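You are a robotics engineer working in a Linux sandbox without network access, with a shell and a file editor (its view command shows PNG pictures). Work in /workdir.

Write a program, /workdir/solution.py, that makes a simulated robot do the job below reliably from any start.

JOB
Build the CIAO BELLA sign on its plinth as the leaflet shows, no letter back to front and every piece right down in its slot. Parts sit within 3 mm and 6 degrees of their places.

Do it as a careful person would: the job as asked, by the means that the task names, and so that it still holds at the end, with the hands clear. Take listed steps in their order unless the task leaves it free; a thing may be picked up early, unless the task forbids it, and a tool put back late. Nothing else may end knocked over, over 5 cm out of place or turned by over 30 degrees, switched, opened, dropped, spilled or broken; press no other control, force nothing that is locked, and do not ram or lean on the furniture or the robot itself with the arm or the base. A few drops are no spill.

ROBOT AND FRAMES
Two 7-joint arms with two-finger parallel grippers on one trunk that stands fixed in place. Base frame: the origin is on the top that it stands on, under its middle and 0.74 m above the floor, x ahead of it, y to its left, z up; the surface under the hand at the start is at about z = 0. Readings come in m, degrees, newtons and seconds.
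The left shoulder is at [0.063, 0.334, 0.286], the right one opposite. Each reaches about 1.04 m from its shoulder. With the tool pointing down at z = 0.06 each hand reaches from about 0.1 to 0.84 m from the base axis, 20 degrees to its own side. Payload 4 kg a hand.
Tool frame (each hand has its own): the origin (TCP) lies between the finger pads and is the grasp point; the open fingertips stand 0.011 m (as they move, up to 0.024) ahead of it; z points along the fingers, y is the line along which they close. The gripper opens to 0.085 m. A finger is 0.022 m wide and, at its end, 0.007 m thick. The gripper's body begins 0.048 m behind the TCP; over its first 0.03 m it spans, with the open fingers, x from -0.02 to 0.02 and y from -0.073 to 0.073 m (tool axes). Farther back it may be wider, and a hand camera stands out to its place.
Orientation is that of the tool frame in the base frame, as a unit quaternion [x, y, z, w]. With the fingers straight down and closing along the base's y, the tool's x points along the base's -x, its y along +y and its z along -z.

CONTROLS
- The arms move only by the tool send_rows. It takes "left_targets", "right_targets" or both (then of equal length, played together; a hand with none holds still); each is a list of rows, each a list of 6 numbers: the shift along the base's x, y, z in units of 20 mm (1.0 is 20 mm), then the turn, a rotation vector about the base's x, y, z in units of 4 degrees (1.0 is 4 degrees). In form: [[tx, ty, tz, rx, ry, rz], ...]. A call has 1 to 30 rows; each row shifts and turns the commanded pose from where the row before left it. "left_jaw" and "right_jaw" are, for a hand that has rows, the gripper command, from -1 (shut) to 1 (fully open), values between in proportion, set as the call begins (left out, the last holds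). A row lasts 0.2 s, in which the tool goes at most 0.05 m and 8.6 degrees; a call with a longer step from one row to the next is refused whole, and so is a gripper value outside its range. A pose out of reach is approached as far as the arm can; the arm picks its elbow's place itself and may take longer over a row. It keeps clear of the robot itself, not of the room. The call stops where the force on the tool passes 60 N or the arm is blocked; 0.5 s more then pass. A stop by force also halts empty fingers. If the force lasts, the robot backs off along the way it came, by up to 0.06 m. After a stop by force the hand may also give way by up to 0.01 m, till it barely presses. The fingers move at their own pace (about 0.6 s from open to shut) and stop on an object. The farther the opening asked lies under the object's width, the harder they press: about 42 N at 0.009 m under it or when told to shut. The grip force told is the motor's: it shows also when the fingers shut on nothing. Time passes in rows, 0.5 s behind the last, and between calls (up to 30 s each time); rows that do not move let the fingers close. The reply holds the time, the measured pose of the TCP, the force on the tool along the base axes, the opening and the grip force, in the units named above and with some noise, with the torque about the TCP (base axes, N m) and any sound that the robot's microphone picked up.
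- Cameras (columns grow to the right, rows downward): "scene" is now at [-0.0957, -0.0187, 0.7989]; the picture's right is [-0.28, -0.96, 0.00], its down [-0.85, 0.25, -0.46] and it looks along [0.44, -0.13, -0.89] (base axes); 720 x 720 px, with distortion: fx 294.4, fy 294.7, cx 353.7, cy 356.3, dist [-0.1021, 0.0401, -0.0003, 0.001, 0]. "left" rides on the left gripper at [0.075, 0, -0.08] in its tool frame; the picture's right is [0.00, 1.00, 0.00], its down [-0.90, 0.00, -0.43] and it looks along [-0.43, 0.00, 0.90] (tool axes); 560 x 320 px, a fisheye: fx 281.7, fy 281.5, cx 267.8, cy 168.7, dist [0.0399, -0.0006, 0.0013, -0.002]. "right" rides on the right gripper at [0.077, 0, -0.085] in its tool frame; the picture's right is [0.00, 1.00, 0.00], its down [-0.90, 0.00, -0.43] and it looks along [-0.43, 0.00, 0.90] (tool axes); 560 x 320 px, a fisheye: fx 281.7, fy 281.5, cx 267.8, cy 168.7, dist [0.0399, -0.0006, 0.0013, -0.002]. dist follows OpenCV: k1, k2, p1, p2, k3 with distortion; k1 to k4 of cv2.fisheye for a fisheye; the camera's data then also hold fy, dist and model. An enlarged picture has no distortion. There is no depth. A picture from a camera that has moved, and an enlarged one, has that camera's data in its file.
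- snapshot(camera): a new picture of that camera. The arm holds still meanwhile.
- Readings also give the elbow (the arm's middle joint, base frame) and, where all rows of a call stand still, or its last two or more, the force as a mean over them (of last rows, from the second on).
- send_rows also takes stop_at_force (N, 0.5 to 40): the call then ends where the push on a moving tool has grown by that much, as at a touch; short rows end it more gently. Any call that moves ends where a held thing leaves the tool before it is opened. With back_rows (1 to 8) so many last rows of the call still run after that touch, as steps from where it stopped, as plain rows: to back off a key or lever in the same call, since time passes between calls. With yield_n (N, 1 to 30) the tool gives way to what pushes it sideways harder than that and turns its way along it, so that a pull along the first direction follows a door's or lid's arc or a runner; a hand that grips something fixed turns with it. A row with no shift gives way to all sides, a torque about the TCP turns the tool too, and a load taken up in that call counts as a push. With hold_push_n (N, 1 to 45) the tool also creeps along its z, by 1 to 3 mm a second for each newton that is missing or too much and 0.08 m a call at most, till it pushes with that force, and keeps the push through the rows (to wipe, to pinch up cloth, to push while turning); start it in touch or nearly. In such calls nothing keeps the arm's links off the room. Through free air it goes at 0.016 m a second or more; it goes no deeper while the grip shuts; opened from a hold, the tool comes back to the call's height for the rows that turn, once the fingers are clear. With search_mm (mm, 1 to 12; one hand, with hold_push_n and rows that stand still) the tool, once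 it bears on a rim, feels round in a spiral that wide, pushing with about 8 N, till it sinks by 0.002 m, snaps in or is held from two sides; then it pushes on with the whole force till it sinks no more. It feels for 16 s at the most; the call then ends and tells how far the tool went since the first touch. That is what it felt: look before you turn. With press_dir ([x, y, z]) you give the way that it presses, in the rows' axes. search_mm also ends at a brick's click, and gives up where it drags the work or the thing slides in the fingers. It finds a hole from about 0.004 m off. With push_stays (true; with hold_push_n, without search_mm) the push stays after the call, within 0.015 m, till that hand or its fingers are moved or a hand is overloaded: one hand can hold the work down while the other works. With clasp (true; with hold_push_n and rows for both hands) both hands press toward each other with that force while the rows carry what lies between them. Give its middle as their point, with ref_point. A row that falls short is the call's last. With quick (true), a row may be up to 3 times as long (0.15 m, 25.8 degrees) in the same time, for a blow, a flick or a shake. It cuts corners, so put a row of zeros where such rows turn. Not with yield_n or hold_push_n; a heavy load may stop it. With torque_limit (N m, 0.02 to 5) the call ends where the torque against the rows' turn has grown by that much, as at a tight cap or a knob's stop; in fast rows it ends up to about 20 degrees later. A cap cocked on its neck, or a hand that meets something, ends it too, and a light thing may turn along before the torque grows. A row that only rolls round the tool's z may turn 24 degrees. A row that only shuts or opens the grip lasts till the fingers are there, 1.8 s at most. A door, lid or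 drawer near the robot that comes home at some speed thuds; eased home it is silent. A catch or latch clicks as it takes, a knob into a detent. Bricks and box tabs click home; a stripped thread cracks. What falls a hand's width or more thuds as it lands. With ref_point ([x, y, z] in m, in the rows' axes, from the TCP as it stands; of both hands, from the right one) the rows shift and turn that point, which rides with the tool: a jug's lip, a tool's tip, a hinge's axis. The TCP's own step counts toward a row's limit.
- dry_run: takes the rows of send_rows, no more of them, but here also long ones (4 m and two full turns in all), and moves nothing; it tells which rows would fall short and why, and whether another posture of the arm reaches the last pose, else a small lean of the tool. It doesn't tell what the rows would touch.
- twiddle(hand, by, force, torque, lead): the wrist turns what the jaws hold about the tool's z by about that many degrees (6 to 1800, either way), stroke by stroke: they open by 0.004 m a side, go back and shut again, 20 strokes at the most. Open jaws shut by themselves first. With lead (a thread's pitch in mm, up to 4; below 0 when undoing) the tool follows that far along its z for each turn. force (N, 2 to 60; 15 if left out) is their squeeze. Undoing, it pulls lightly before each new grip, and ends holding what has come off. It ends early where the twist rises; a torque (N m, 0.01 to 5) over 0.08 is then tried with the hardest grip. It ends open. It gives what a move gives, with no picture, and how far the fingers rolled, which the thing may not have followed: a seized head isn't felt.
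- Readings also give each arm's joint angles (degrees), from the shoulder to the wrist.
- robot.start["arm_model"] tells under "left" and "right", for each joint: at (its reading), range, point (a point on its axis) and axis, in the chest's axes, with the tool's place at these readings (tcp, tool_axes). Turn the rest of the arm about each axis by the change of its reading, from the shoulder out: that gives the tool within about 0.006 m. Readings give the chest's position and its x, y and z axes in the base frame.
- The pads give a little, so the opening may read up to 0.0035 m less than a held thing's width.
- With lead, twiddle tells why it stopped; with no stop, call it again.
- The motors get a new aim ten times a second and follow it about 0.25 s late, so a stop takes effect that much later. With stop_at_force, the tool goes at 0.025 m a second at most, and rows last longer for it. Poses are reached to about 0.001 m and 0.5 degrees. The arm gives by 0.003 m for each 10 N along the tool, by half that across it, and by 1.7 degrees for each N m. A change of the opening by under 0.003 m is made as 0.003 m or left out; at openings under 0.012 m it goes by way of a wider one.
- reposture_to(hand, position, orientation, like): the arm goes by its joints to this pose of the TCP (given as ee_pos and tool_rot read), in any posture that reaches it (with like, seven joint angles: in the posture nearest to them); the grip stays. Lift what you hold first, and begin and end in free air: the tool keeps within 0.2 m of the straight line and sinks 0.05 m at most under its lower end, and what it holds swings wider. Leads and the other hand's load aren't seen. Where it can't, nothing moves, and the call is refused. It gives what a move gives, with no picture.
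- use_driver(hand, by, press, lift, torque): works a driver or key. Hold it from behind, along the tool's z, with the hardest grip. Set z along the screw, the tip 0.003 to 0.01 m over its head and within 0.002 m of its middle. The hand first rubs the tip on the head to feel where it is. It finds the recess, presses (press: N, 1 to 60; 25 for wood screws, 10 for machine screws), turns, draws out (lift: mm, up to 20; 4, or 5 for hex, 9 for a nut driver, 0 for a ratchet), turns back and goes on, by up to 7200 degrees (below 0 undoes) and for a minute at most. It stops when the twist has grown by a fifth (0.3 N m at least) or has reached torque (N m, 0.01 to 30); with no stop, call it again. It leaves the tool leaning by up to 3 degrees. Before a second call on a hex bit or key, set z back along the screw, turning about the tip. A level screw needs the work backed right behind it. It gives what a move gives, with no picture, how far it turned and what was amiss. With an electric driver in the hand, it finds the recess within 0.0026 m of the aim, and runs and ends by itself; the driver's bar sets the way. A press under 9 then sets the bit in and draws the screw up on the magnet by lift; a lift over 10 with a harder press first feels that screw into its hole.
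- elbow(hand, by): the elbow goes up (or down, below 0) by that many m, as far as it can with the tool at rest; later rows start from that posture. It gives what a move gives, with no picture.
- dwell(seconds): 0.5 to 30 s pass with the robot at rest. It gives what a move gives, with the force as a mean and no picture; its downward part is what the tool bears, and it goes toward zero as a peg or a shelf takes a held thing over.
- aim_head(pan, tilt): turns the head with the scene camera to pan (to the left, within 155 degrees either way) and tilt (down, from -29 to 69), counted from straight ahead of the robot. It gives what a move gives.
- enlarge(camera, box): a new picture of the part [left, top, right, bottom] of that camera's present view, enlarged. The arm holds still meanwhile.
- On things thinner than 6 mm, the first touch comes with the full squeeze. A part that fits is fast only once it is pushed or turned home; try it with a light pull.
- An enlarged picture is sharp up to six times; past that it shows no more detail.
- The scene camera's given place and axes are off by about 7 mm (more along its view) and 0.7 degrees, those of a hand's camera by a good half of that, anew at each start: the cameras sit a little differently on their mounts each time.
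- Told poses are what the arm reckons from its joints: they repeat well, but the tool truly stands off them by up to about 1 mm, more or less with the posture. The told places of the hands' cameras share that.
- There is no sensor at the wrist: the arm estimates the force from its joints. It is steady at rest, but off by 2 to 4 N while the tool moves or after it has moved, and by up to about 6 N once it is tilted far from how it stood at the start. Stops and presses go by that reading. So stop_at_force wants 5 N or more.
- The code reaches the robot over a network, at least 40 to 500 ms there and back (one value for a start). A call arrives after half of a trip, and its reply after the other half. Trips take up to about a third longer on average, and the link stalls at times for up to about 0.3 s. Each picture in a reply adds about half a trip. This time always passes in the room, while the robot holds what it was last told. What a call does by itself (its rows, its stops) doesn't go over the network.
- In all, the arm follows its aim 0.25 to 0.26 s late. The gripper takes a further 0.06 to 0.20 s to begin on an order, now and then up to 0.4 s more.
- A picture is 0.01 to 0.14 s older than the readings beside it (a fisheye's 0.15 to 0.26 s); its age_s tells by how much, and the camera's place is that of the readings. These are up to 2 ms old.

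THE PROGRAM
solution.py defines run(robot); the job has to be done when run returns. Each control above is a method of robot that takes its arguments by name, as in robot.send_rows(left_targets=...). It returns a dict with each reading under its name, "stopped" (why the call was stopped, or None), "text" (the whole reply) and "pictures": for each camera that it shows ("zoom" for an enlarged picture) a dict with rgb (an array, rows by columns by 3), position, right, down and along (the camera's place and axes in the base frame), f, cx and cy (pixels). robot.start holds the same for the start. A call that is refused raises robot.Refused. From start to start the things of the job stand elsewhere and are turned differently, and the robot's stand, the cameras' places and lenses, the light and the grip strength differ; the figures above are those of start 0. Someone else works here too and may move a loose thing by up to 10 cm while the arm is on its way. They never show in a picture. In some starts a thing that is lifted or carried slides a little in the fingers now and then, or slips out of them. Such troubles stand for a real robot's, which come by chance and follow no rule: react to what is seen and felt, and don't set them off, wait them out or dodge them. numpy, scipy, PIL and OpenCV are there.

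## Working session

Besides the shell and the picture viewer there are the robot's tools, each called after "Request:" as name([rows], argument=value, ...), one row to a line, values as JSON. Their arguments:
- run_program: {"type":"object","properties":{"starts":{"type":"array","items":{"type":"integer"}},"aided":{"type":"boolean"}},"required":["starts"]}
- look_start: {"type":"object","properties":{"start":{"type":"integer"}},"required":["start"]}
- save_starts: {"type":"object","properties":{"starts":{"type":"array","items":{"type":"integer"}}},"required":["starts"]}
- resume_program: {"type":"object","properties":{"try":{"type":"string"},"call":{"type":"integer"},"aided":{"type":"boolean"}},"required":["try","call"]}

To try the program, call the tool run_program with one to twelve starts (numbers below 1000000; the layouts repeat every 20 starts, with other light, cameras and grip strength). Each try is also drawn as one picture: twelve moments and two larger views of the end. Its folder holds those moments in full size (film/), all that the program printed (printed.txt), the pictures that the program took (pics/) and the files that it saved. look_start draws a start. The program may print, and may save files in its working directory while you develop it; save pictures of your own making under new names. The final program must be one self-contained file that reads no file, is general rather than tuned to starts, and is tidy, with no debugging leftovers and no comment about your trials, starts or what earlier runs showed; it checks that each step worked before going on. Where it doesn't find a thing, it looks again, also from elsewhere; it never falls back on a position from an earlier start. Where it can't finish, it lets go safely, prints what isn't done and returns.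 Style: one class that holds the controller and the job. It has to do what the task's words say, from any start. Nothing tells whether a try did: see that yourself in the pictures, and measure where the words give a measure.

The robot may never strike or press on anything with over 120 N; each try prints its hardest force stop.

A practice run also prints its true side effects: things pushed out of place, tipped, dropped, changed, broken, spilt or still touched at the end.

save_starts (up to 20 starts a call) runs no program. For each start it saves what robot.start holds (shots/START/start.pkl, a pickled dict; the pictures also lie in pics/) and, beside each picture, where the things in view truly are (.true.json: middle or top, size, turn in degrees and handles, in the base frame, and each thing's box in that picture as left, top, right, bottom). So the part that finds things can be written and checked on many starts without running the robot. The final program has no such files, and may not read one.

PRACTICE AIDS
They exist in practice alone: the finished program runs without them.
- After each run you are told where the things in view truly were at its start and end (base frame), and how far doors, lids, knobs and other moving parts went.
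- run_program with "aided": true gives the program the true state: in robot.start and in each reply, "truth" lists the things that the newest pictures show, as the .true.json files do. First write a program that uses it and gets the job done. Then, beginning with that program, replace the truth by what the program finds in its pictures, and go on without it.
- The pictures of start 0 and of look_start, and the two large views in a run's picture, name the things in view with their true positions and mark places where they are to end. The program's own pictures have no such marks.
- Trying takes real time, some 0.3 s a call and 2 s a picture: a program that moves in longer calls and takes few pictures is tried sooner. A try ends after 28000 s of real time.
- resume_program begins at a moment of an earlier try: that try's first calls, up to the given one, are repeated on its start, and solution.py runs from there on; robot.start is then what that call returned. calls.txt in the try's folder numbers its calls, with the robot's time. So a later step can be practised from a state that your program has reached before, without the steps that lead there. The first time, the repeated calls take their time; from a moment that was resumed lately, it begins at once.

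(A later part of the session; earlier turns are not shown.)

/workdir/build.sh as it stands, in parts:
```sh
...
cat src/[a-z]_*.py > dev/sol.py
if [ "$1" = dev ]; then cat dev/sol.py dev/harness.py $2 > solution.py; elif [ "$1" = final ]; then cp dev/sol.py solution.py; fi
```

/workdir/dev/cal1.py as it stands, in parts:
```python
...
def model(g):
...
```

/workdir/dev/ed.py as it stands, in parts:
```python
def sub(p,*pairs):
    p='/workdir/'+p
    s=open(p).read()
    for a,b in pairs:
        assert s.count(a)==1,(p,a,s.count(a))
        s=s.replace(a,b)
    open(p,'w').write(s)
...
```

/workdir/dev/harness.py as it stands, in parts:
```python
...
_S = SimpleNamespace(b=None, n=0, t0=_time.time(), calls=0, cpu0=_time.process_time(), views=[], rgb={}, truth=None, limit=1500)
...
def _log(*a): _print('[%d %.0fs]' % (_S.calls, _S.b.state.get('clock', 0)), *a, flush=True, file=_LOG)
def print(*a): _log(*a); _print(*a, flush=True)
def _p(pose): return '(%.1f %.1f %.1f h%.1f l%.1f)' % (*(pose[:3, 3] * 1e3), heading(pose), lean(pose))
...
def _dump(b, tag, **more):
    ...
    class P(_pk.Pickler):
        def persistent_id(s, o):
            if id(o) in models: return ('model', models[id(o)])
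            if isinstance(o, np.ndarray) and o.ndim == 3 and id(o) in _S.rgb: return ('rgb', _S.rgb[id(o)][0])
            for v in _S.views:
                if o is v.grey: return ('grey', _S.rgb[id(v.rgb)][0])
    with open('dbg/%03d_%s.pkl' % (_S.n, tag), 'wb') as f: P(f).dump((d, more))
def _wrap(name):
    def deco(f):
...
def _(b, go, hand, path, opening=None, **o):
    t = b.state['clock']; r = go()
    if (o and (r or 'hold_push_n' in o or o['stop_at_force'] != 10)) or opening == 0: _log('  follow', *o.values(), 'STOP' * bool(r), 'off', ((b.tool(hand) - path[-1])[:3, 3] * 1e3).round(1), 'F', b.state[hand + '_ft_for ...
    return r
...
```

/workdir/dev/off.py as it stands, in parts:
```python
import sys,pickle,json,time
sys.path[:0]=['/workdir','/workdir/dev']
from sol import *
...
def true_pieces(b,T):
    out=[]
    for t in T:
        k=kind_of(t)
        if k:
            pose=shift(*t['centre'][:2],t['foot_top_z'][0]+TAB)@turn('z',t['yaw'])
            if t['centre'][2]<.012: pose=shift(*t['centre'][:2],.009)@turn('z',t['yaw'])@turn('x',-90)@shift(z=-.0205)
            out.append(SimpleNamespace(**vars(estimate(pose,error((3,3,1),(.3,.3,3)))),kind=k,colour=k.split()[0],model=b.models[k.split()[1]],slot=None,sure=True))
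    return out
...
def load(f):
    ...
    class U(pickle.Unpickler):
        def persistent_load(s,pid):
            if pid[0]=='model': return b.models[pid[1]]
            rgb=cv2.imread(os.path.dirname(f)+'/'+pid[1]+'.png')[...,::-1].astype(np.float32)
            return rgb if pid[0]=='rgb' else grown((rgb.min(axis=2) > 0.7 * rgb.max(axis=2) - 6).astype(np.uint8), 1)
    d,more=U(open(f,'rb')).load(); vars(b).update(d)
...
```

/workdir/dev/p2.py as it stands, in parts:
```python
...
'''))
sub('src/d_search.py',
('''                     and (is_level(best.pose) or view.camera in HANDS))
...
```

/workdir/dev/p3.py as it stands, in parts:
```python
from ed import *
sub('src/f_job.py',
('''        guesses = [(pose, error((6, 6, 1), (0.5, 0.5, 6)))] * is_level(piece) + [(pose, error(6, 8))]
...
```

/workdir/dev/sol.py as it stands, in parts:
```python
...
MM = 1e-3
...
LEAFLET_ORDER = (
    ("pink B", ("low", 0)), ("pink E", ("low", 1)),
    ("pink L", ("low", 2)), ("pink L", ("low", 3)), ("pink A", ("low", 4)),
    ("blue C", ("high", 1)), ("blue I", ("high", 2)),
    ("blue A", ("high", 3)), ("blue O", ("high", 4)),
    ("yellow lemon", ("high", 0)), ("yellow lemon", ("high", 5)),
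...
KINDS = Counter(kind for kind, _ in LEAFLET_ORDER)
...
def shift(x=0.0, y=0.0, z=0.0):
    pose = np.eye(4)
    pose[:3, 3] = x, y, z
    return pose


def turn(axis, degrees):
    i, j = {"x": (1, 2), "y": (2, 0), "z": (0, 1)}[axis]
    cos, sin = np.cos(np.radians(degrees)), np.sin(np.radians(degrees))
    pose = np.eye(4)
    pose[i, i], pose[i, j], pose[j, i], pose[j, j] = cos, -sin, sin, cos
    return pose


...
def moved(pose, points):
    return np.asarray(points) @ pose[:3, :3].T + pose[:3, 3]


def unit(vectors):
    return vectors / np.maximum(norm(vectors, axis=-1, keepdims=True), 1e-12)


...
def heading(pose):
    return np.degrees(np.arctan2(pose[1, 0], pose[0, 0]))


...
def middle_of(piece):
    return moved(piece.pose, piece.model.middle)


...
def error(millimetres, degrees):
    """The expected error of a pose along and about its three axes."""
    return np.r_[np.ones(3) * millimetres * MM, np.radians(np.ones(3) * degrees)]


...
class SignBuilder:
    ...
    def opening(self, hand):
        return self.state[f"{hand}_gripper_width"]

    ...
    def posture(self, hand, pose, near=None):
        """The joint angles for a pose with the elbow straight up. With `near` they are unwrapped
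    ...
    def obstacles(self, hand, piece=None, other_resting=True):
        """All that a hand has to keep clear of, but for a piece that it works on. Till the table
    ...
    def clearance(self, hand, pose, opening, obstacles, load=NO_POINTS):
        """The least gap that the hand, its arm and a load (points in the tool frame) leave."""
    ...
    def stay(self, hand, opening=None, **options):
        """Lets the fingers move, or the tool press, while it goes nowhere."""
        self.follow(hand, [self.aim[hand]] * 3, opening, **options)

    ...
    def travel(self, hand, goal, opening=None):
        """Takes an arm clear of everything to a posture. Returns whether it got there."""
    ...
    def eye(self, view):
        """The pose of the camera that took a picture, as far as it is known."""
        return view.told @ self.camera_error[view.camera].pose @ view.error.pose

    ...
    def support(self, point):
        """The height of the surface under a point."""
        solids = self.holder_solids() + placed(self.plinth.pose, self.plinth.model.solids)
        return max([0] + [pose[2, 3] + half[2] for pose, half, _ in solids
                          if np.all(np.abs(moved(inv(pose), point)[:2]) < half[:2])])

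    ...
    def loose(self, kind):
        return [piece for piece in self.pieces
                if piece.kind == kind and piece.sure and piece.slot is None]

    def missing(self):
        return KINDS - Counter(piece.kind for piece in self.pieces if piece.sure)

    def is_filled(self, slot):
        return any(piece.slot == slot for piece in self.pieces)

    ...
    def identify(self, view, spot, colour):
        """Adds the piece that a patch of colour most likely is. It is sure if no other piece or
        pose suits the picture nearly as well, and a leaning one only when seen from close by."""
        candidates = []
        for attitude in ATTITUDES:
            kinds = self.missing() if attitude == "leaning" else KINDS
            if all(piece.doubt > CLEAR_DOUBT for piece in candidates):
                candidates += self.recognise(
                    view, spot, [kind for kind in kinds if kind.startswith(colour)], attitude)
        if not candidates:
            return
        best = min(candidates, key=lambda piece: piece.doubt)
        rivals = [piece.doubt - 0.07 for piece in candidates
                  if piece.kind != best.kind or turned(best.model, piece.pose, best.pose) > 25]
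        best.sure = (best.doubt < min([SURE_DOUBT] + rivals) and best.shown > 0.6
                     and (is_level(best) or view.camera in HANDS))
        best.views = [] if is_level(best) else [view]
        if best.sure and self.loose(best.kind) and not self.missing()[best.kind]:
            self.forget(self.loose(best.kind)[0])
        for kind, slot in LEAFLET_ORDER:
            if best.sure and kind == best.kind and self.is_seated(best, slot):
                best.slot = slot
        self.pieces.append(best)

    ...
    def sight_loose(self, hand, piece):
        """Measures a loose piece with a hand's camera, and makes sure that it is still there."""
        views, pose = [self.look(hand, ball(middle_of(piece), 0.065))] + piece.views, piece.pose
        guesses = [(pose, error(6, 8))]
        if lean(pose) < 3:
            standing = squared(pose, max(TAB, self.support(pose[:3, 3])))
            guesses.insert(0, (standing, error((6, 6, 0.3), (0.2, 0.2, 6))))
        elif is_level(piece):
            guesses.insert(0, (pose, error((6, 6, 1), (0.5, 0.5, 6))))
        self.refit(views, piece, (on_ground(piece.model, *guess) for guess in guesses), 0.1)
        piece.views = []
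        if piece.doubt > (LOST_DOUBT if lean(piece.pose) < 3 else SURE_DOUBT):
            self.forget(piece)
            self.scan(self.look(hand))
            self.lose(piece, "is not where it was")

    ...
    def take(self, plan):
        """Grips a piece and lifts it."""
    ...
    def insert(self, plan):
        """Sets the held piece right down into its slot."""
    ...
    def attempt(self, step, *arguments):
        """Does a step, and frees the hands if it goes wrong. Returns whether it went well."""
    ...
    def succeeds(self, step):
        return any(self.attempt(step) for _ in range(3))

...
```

```bash
cd /workdir && cat > dev/p5.py <<'E'
from ed import *
sub('src/d_search.py',
('''            kinds = self.missing() if attitude == "leaning" else KINDS
''','''            kinds = KINDS if attitude == "upright" else self.missing()
'''))
sub('src/f_job.py',
('''            guesses.insert(0, (pose, error((6, 6, 1), (0.5, 0.5, 6))))
''','''            guesses.insert(0, (pose, error((6, 6, 1), (0.5, 0.5, 6))))
        for earlier, depth in product(piece.views, (8, -8, 16, -16, 24, -24)):
            sight = unit(middle_of(piece) - self.eye(earlier)[:3, 3])
            guesses.append((shift(*depth * MM * sight) @ pose, error(6, 8)))
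'''),
('''        """Measures a loose piece with a hand's camera, and makes sure that it is still there."""
''','''        """Measures a loose piece with a hand's camera, and makes sure that it is still there. A
        leaning one is also fitted to the picture in which it was found, which left its depth open."""
'''))
sub('src/f_job.py',('''        """Measures a loose piece with a hand's camera, and makes sure that it is still there. A
        leaning one is also fitted to the picture in which it was found, which left its depth open."""
''','''        """Measures a loose piece with a hand's camera, and makes sure that it is still there. A
        leaning one is also fitted to the picture that it was found in, which tells no depth."""
'''))
E
cd dev && python p5.py && cd .. && cat > dev/x_stuck.py <<'E'


# ---- experiment: let some pieces fall at awkward places, and seat only those
_S.limit = 1900
_R = np.random.default_rng(int(_os.path.basename(_os.getcwd()).split('start')[-1]) * 7 + 1)
def _truth(b):
    b.robot.enlarge(camera='scene', box=[0, 0, 720, 720])
    _log('TRUTH', *['%s %s %s' % (t['name'], t['centre'], t.get('yaw')) for t in _S.truth or [] if ('letter' in t['name'] and 'holder' not in t['name'] or 'lemon' in t['name']) and not any(norm(np.subtract(t['centre'][:2], middle_of(p)[:2])) < .012 for p in b.pieces)])
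def _fumble(b, kind, slot):
    plans = sorted((q for p in b.loose(kind) for q in b.plans(p, slot)), key=lambda q: q.cost)
    plan = next(filter(b.approach, plans)); home = plan.piece.pose
    b.take(plan); piece, hand = b.held, plan.hand
    for _ in range(60):
        w = _R.random()
        base = b.plinth.pose @ shift(_R.uniform(-.17, .17), _R.uniform(-.06, .0), 0) if w < .55 else home @ shift(*_R.normal(0, .05, 2), 0)
        at = base[:3, 3]; at[2] = b.support(at) + _R.uniform(.07, .11)
        pose = shift(*at) @ turn('z', heading(base) + _R.normal(0, 20)) @ turn('y', _R.normal(0, 20))
        goal = b.posture(hand, pose @ inv(piece.grip))
        if goal is not None and b.clearance(hand, pose @ inv(piece.grip), .03, b.obstacles(hand, piece), moved(piece.grip, piece.model.skin)) > .008 and b.travel(hand, goal): break
    _log('DROP', kind, _p(piece.pose))
    b.robot.send_rows(**{hand + '_targets': [[0] * 6] * 3, hand + '_jaw': 2 * (b.opening(hand) + .006) / .085 - 1})
    b.stay(hand, 0)
def experiment(b):
    b.succeeds(b.get_ready)
    for i in sorted(_R.choice(11, 3, replace=False)):
        kind, slot = LEAFLET_ORDER[i]; tries = 0
        b.attempt(_fumble, b, kind, slot); b.succeeds(b.take_stock); _truth(b)
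        while not b.is_filled(slot) and tries < 14:
            tries += 1 if b.attempt(b.move_piece, kind, slot) else 2
            b.succeeds(b.take_stock)
            if not b.is_filled(slot): _truth(b)
        print(kind, 'SEATED' if b.is_filled(slot) else 'FAILED', tries)
E
python - <<'E'
import sys; sys.path.insert(0,'/workdir/dev')
from ed import *
sub('dev/harness.py',("if (o and (r or 'hold_push_n' in o or o['stop_at_force'] != 10)) or opening == 0:","if (o and (r or 'hold_push_n' in o or o['stop_at_force'] != 10 or b.opening(hand) < .005)) or opening == 0:"),
("""            for v in _S.views:
""","""            if isinstance(o, np.ndarray) and o.size > 200000: return ('none', 0)
            for v in _S.views:
"""),
("""            if isinstance(o, np.ndarray) and o.size > 200000: return ('none', 0)
            for v in _S.views:
                if o is v.grey: return ('grey', _S.rgb[id(v.rgb)][0])
""","""            for v in _S.views:
                if o is v.grey: return ('grey', _S.rgb[id(v.rgb)][0])
            if isinstance(o, np.ndarray) and o.ndim == 3 and o.size > 500000: return ('none', 0)
"""))
sub('dev/off.py',("            if pid[0]=='model': return b.models[pid[1]]\n","            if pid[0]=='model': return b.models[pid[1]]\n            if pid[0]=='none': return None\n"))
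sub('dev/off.py',("slot=None,sure=True))","slot=None,sure=True,views=[]))"))
E
awk 'length>100' src/*.py; ./build.sh; ./build.sh dev; python -m pyflakes dev/sol.py 2>/dev/null | head; df -h /workdir | tail -1; du -sh runs
```

```text
/dev/vda        252G  5.1G   77G   7% /
3.6G	runs
```

Request:
run_program(starts=[20,26,27,35,36,37,38,39])

```text
start 20: the program ran to its end; ended at 897 s after 464 calls; force stops 0; side effects: none; picture: runs/016_start20/film.png
truly, at the start (base frame, m): pink b letter middle [0.184, -0.52, 0.046], turned -64.0 degrees; pink e letter middle [0.317, 0.147, 0.046], turned 65.0 degrees; pink l letter middle [0.221, -0.426, 0.046], turned -64.0 degrees; pink l letter middle [0.413, 0.177, 0.046], turned 65.0 degrees; pink a letter middle [0.281, -0.548, 0.046], turned -64.0 degrees; wooden lemon middle [0.387, -0.432, 0.036], turned -114.0 degrees; blue c letter middle [0.385, 0.115, 0.046], turned 65.0 degrees; blue i letter middle [0.154, -0.459, 0.046], turned -64.0 degrees; blue a letter middle [0.374, 0.27, 0.046], turned -115.0 degrees; blue o letter middle [0.345, 0.209, 0.046], turned -115.0 degrees; wooden lemon middle [0.202, 0.208, 0.036], turned -50.0 degrees; leaflet middle [0.593, -0.232, 0.133], turned -102.0 degrees; slotted letter holder middle [0.218, -0.504, 0.011], turned -64.0 degrees; stepped sign plinth middle [0.308, -0.16, 0.046], turned -90.0 degrees
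truly, at the end (base frame, m): pink b letter middle [0.275, -0.044, 0.05], turned -90.0 degrees; pink e letter middle [0.275, -0.102, 0.05], turned -90.0 degrees; pink l letter middle [0.275, -0.218, 0.05], turned -90.0 degrees; pink l letter middle [0.275, -0.16, 0.05], turned -90.0 degrees; pink a letter middle [0.275, -0.276, 0.05], turned -90.0 degrees; wooden lemon middle [0.337, -0.305, 0.112], turned 90.0 degrees; blue c letter middle [0.337, -0.073, 0.116], turned -90.0 degrees; blue i letter middle [0.337, -0.131, 0.116], turned -90.0 degrees; blue a letter middle [0.337, -0.189, 0.116], turned -90.0 degrees; blue o letter middle [0.337, -0.247, 0.116], turned -90.0 degrees; wooden lemon middle [0.337, -0.015, 0.112], turned 90.0 degrees; slotted letter holder middle [0.218, -0.504, 0.011], turned -64.0 degrees
Setback: the pink A slipped out of the fingers.
The sign is built.
real 1609 s, cpu 239 s

start 26: the program ran to its end; ended at 902 s after 409 calls; force stops 0; side effects: none; picture: runs/016_start26/film.png
truly, at the start (base frame, m): pink b letter middle [0.26, -0.571, 0.046], turned -74.0 degrees; pink e letter middle [0.275, 0.091, 0.046], turned 75.0 degrees; pink l letter middle [0.314, -0.485, 0.046], turned -74.0 degrees; pink l letter middle [0.365, 0.137, 0.046], turned 75.0 degrees; pink a letter middle [0.351, -0.616, 0.046], turned -74.0 degrees; wooden lemon middle [0.083, -0.421, 0.036], turned -169.0 degrees; blue c letter middle [0.347, 0.071, 0.046], turned 75.0 degrees; blue i letter middle [0.242, -0.505, 0.046], turned -74.0 degrees; blue a letter middle [0.31, 0.222, 0.046], turned -105.0 degrees; blue o letter middle [0.293, 0.156, 0.046], turned -105.0 degrees; wooden lemon middle [0.068, 0.175,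 0.036], turned -20.0 degrees; slotted letter holder middle [0.297, -0.561, 0.011], turned -74.0 degrees; leaflet middle [0.571, -0.157, 0.133], turned -85.0 degrees; stepped sign plinth middle [0.258, -0.21, 0.046], turned -90.0 degrees; slotted letter holder middle [0.329, 0.147, 0.011], turned -105.0 degrees
truly, at the end (base frame, m): pink b letter middle [0.225, -0.094, 0.05], turned -90.0 degrees; pink e letter middle [0.225, -0.152, 0.05], turned -91.0 degrees; pink l letter middle [0.225, -0.268, 0.05], turned -90.0 degrees; pink l letter middle [0.225, -0.21, 0.05], turned -90.0 degrees; pink a letter middle [0.225, -0.326, 0.05], turned -90.0 degrees; wooden lemon middle [0.287, -0.355, 0.112], turned 89.0 degrees; blue c letter middle [0.287, -0.123, 0.116], turned -90.0 degrees; blue i letter middle [0.287, -0.181, 0.116], turned -90.0 degrees; blue a letter middle [0.287, -0.239, 0.116], turned -90.0 degrees; blue o letter middle [0.287, -0.297, 0.116], turned -90.0 degrees; wooden lemon middle [0.287, -0.065, 0.112], turned 90.0 degrees; slotted letter holder middle [0.295, -0.561, 0.011], turned -74.0 degrees
The sign is built.
real 1511 s, cpu 185 s

start 27: the program ran to its end; ended at 764 s after 367 calls; force stops 0; side effects: none; picture: runs/016_start27/film.png
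truly, at the start (base frame, m): pink b letter middle [0.225, -0.421, 0.046], turned -87.0 degrees; pink e letter middle [0.191, 0.248, 0.046], turned 89.0 degrees; pink l letter middle [0.297, -0.349, 0.046], turned -87.0 degrees; pink l letter middle [0.267, 0.315, 0.046], turned 89.0 degrees; pink a letter middle [0.304, -0.485, 0.046], turned -87.0 degrees; wooden lemon middle [0.41, -0.095, 0.036], turned -176.0 degrees; blue c letter middle [0.266, 0.247, 0.046], turned 89.0 degrees; blue i letter middle [0.222, -0.353, 0.046], turned -87.0 degrees; blue a letter middle [0.193, 0.384, 0.046], turned -91.0 degrees; blue o letter middle [0.192, 0.316, 0.046], turned -91.0 degrees; wooden lemon middle [0.393, 0.312, 0.036], turned 70.0 degrees; leaflet middle [0.58, -0.159, 0.133], turned -88.0 degrees; slotted letter holder middle [0.263, -0.419, 0.011], turned -87.0 degrees; stepped sign plinth middle [0.258, -0.06, 0.046], turned -90.0 degrees; slotted letter holder middle [0.23, 0.316, 0.011], turned -91.0 degrees
truly, at the end (base frame, m): pink b letter middle [0.225, 0.056, 0.05], turned -90.0 degrees; pink e letter middle [0.225, -0.002, 0.05], turned -90.0 degrees; pink l letter middle [0.225, -0.118, 0.05], turned -90.0 degrees; pink l letter middle [0.225, -0.06, 0.05], turned -90.0 degrees; pink a letter middle [0.225, -0.176, 0.05], turned -90.0 degrees; wooden lemon middle [0.287, 0.085, 0.112], turned 90.0 degrees; blue c letter middle [0.287, 0.027, 0.116], turned -90.0 degrees; blue i letter middle [0.287, -0.031, 0.116], turned -90.0 degrees; blue a letter middle [0.287, -0.089, 0.116], turned -90.0 degrees; blue o letter middle [0.287, -0.147, 0.116], turned -90.0 degrees; wooden lemon middle [0.287, -0.205, 0.112], turned -90.0 degrees;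 slotted letter holder middle [0.262, -0.419, 0.011], turned -87.0 degrees; square green bottle middle [0.214, -0.935, 0.05], turned -70.0 degrees
The sign is built.
real 1328 s, cpu 160 s

start 35: the program ran to its end; ended at 766 s after 384 calls; force stops 0; side effects: none; picture: runs/016_start35/film.png
truly, at the start (base frame, m): pink b letter middle [0.235, -0.326, 0.046], turned -98.0 degrees; pink e letter middle [0.203, 0.349, 0.046], turned 83.0 degrees; pink l letter middle [0.32, -0.27, 0.046], turned -98.0 degrees; pink l letter middle [0.285, 0.407, 0.046], turned 83.0 degrees; pink a letter middle [0.3, -0.404, 0.046], turned -98.0 degrees; wooden lemon middle [0.438, -0.273, 0.036], turned -23.0 degrees; blue c letter middle [0.277, 0.339, 0.046], turned 83.0 degrees; blue i letter middle [0.245, -0.259, 0.046], turned -98.0 degrees; blue a letter middle [0.219, 0.484, 0.046], turned -97.0 degrees; blue o letter middle [0.211, 0.416, 0.046], turned -97.0 degrees; wooden lemon middle [0.434, 0.405, 0.036], turned -42.0 degrees; stepped sign plinth middle [0.308, 0.04, 0.046], turned -90.0 degrees; leaflet middle [0.574, 0.105, 0.133], turned -82.0 degrees; slotted letter holder middle [0.248, 0.411, 0.011], turned -97.0 degrees; slotted letter holder middle [0.273, -0.332, 0.011], turned -98.0 degrees
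truly, at the end (base frame, m): pink b letter middle [0.275, 0.156, 0.05], turned -90.0 degrees; pink e letter middle [0.275, 0.098, 0.05], turned -90.0 degrees; pink l letter middle [0.275, 0.04, 0.05], turned -91.0 degrees; pink l letter middle [0.275, -0.018, 0.05], turned -90.0 degrees; pink a letter middle [0.275, -0.076, 0.05], turned -90.0 degrees; wooden lemon middle [0.337, -0.105, 0.112], turned 90.0 degrees; blue c letter middle [0.337, 0.127, 0.116], turned -89.0 degrees; blue i letter middle [0.337, 0.069, 0.116], turned -90.0 degrees; blue a letter middle [0.337, 0.011, 0.116], turned -90.0 degrees; blue o letter middle [0.337, -0.047, 0.116], turned -90.0 degrees; wooden lemon middle [0.337, 0.185, 0.112], turned 90.0 degrees; square green bottle middle [0.264, -0.835, 0.05], turned -70.0 degrees; slotted letter holder middle [0.248, 0.411, 0.011], turned -97.0 degrees; square yellow bottle middle [0.369, -0.835, 0.05], turned -82.0 degrees; square blue bottle middle [0.264, -0.925, 0.05], turned -102.0 degrees
The sign is built.
real 1324 s, cpu 204 s

start 36: the program ran to its end; ended at 752 s after 364 calls; force stops 0; side effects: none; picture: runs/016_start36/film.png
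truly, at the start (base frame, m): pink b letter middle [0.241, -0.137, 0.046], turned -81.0 degrees; pink e letter middle [0.175, 0.505, 0.046], turned 114.0 degrees; pink l letter middle [0.304, -0.058, 0.046], turned -81.0 degrees; pink l letter middle [0.216, 0.598, 0.046], turned 114.0 degrees; pink a letter middle [0.326, -0.192, 0.046], turned -81.0 degrees; wooden lemon middle [0.416, -0.042, 0.036], turned 84.0 degrees; blue c letter middle [0.244, 0.536, 0.046], turned 114.0 degrees; blue i letter middle [0.23, -0.07, 0.046], turned -81.0 degrees; blue a letter middle [0.119, 0.629, 0.046], turned -66.0 degrees; blue o letter middle [0.147, 0.567, 0.046], turned -66.0 degrees; wooden lemon middle [0.336, 0.6, 0.036], turned 151.0 degrees; leaflet middle [0.502, 0.237, 0.133], turned -91.0 degrees; stepped sign plinth middle [0.308, 0.24, 0.046], turned -90.0 degrees; slotted letter holder middle [0.182, 0.583, 0.011], turned -66.0 degrees; slotted letter holder middle [0.278, -0.131, 0.011], turned -81.0 degrees
truly, at the end (base frame, m): pink b letter middle [0.275, 0.356, 0.05], turned -90.0 degrees; pink e letter middle [0.275, 0.298, 0.05], turned -90.0 degrees; pink l letter middle [0.275, 0.24, 0.05], turned -90.0 degrees; pink l letter middle [0.275, 0.182, 0.05], turned -89.0 degrees; pink a letter middle [0.275, 0.124, 0.05], turned -90.0 degrees; wooden lemon middle [0.337, 0.095, 0.112], turned -90.0 degrees; blue c letter middle [0.337, 0.327, 0.116], turned -90.0 degrees; blue i letter middle [0.337, 0.269, 0.116], turned -90.0 degrees; blue a letter middle [0.337, 0.211, 0.116], turned -90.0 degrees; blue o letter middle [0.337, 0.153, 0.116], turned -90.0 degrees; wooden lemon middle [0.337, 0.385, 0.112], turned -90.0 degrees; square green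 bottle middle [0.264, -0.635, 0.05], turned -70.0 degrees; square blue bottle middle [0.264, -0.725, 0.05], turned -102.0 degrees; slotted letter holder middle [0.181, 0.583, 0.011], turned -66.0 degrees; square yellow bottle middle [0.369, -0.635, 0.05], turned -82.0 degrees; square pink bottle middle [0.369, -0.725, 0.05], turned -87.0 degrees
The sign is built.
real 1306 s, cpu 165 s

start 37: the program ran to its end; ended at 880 s after 359 calls; force stops 0; side effects: none; picture: runs/016_start37/film.png
truly, at the start (base frame, m): pink b letter middle [0.231, -0.329, 0.046], turned -98.0 degrees; pink e letter middle [0.229, 0.314, 0.046], turned 74.0 degrees; pink l letter middle [0.315, -0.272, 0.046], turned -98.0 degrees; pink l letter middle [0.32, 0.358, 0.046], turned 74.0 degrees; pink a letter middle [0.296, -0.407, 0.046], turned -98.0 degrees; wooden lemon middle [0.062, -0.147, 0.036], turned -26.0 degrees; blue c letter middle [0.301, 0.293, 0.046], turned 74.0 degrees; blue i letter middle [0.241, -0.261, 0.046], turned -98.0 degrees; blue a letter middle [0.266, 0.444, 0.046], turned -106.0 degrees; blue o letter middle [0.247, 0.379, 0.046], turned -106.0 degrees; wooden lemon middle [0.397, 0.067, 0.036], turned 91.0 degrees; leaflet middle [0.561, 0.075, 0.133], turned -96.0 degrees; slotted letter holder middle [0.268, -0.334, 0.011], turned -98.0 degrees; stepped sign plinth middle [0.258, -0.01, 0.046], turned -90.0 degrees; slotted letter holder middle [0.283, 0.369, 0.011], turned -106.0 degrees
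truly, at the end (base frame, m): pink b letter middle [0.225, 0.106, 0.05], turned -91.0 degrees; pink e letter middle [0.225, 0.048, 0.05], turned -90.0 degrees; pink l letter middle [0.225, -0.01, 0.05], turned -89.0 degrees; pink l letter middle [0.225, -0.068, 0.05], turned -90.0 degrees; pink a letter middle [0.225, -0.126, 0.05], turned -90.0 degrees; wooden lemon middle [0.287, -0.155, 0.112], turned 90.0 degrees; blue c letter middle [0.287, 0.077, 0.116], turned -90.0 degrees; blue i letter middle [0.287, 0.019, 0.116], turned -90.0 degrees; blue a letter middle [0.287, -0.039, 0.116], turned -90.0 degrees; blue o letter middle [0.287, -0.097, 0.116], turned -90.0 degrees; wooden lemon middle [0.287, 0.135, 0.112], turned -90.0 degrees; square green bottle middle [0.214, -0.885, 0.05], turned -70.0 degrees; slotted letter holder middle [0.284, 0.369, 0.011], turned -106.0 degrees; square yellow bottle middle [0.319, -0.885, 0.05], turned -82.0 degrees; slotted letter holder middle [0.268, -0.334, 0.011], turned -98.0 degrees
The sign is built.
real 1441 s, cpu 200 s

start 38: the program ran to its end; ended at 670 s after 363 calls; force stops 0; side effects: none; picture: runs/016_start38/film.png
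truly, at the start (base frame, m): pink b letter middle [0.217, -0.302, 0.046], turned -84.0 degrees; pink e letter middle [0.32, 0.295, 0.046], turned 79.0 degrees; pink l letter middle [0.285, -0.227, 0.046], turned -84.0 degrees; pink l letter middle [0.406, 0.348, 0.046], turned 79.0 degrees; pink a letter middle [0.298, -0.362, 0.046], turned -84.0 degrees; wooden lemon middle [0.428, -0.344, 0.036], turned 62.0 degrees; blue c letter middle [0.394, 0.281, 0.046], turned 79.0 degrees; blue i letter middle [0.21, -0.234, 0.046], turned -84.0 degrees; blue a letter middle [0.345, 0.429, 0.046], turned -101.0 degrees; blue o letter middle [0.333, 0.362, 0.046], turned -101.0 degrees; wooden lemon middle [0.17, 0.368, 0.036], turned -163.0 degrees; leaflet middle [0.632, -0.031, 0.133], turned -89.0 degrees; stepped sign plinth middle [0.308, 0.04, 0.046], turned -90.0 degrees; slotted letter holder middle [0.254, -0.298, 0.011], turned -84.0 degrees; slotted letter holder middle [0.37, 0.355, 0.011], turned -101.0 degrees
truly, at the end (base frame, m): pink b letter middle [0.275, 0.156, 0.05], turned -90.0 degrees; pink e letter middle [0.275, 0.098, 0.05], turned -90.0 degrees; pink l letter middle [0.275, -0.018, 0.05], turned -90.0 degrees; pink l letter middle [0.275, 0.04, 0.05], turned -90.0 degrees; pink a letter middle [0.275, -0.076, 0.05], turned -90.0 degrees; wooden lemon middle [0.337, 0.185, 0.112], turned 90.0 degrees; blue c letter middle [0.337, 0.127, 0.116], turned -90.0 degrees; blue i letter middle [0.337, 0.069, 0.116], turned -91.0 degrees; blue a letter middle [0.337, 0.011, 0.116], turned -90.0 degrees; blue o letter middle [0.337, -0.047, 0.116], turned -90.0 degrees; wooden lemon middle [0.337, -0.105, 0.112], turned 90.0 degrees; square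 green bottle middle [0.264, -0.835, 0.05], turned -70.0 degrees; square yellow bottle middle [0.369, -0.835, 0.05], turned -82.0 degrees; square blue bottle middle [0.264, -0.925, 0.05], turned -102.0 degrees
The sign is built.
real 1286 s, cpu 158 s

start 39: the program ran to its end; ended at 664 s after 339 calls; force stops 0; side effects: none; picture: runs/016_start39/film.png
truly, at the start (base frame, m): pink b letter middle [0.289, -0.391, 0.046], turned -105.0 degrees; pink e letter middle [0.341, 0.224, 0.046], turned 72.0 degrees; pink l letter middle [0.379, -0.346, 0.046], turned -105.0 degrees; pink l letter middle [0.433, 0.266, 0.046], turned 72.0 degrees; pink a letter middle [0.343, -0.477, 0.046], turned -105.0 degrees; wooden lemon middle [0.183, -0.383, 0.036], turned 54.0 degrees; blue c letter middle [0.412, 0.202, 0.046], turned 72.0 degrees; blue i letter middle [0.307, -0.326, 0.046], turned -105.0 degrees; blue a letter middle [0.382, 0.354, 0.046], turned -108.0 degrees; blue o letter middle [0.361, 0.289, 0.046], turned -108.0 degrees; wooden lemon middle [0.216, 0.265, 0.036], turned -17.0 degrees; stepped sign plinth middle [0.308, -0.06, 0.046], turned -90.0 degrees; leaflet middle [0.563, -0.138, 0.133], turned -81.0 degrees; slotted letter holder middle [0.397, 0.278, 0.011], turned -108.0 degrees; slotted letter holder middle [0.325, -0.401, 0.011], turned -105.0 degrees
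truly, at the end (base frame, m): pink b letter middle [0.275, 0.056, 0.05], turned -90.0 degrees; pink e letter middle [0.275, -0.002, 0.05], turned -90.0 degrees; pink l letter middle [0.275, -0.06, 0.05], turned -90.0 degrees; pink l letter middle [0.275, -0.118, 0.05], turned -90.0 degrees; pink a letter middle [0.275, -0.176, 0.05], turned -90.0 degrees; wooden lemon middle [0.337, -0.205, 0.112], turned -90.0 degrees; blue c letter middle [0.337, 0.027, 0.116], turned -90.0 degrees; blue i letter middle [0.337, -0.031, 0.116], turned -90.0 degrees; blue a letter middle [0.337, -0.089, 0.116], turned -90.0 degrees; blue o letter middle [0.337, -0.147, 0.116], turned -90.0 degrees; wooden lemon middle [0.337, 0.085, 0.112], turned 90.0 degrees; slotted letter holder middle [0.325, -0.401, 0.011], turned -105.0 degrees
The sign is built.
real 1201 s, cpu 183 s
```

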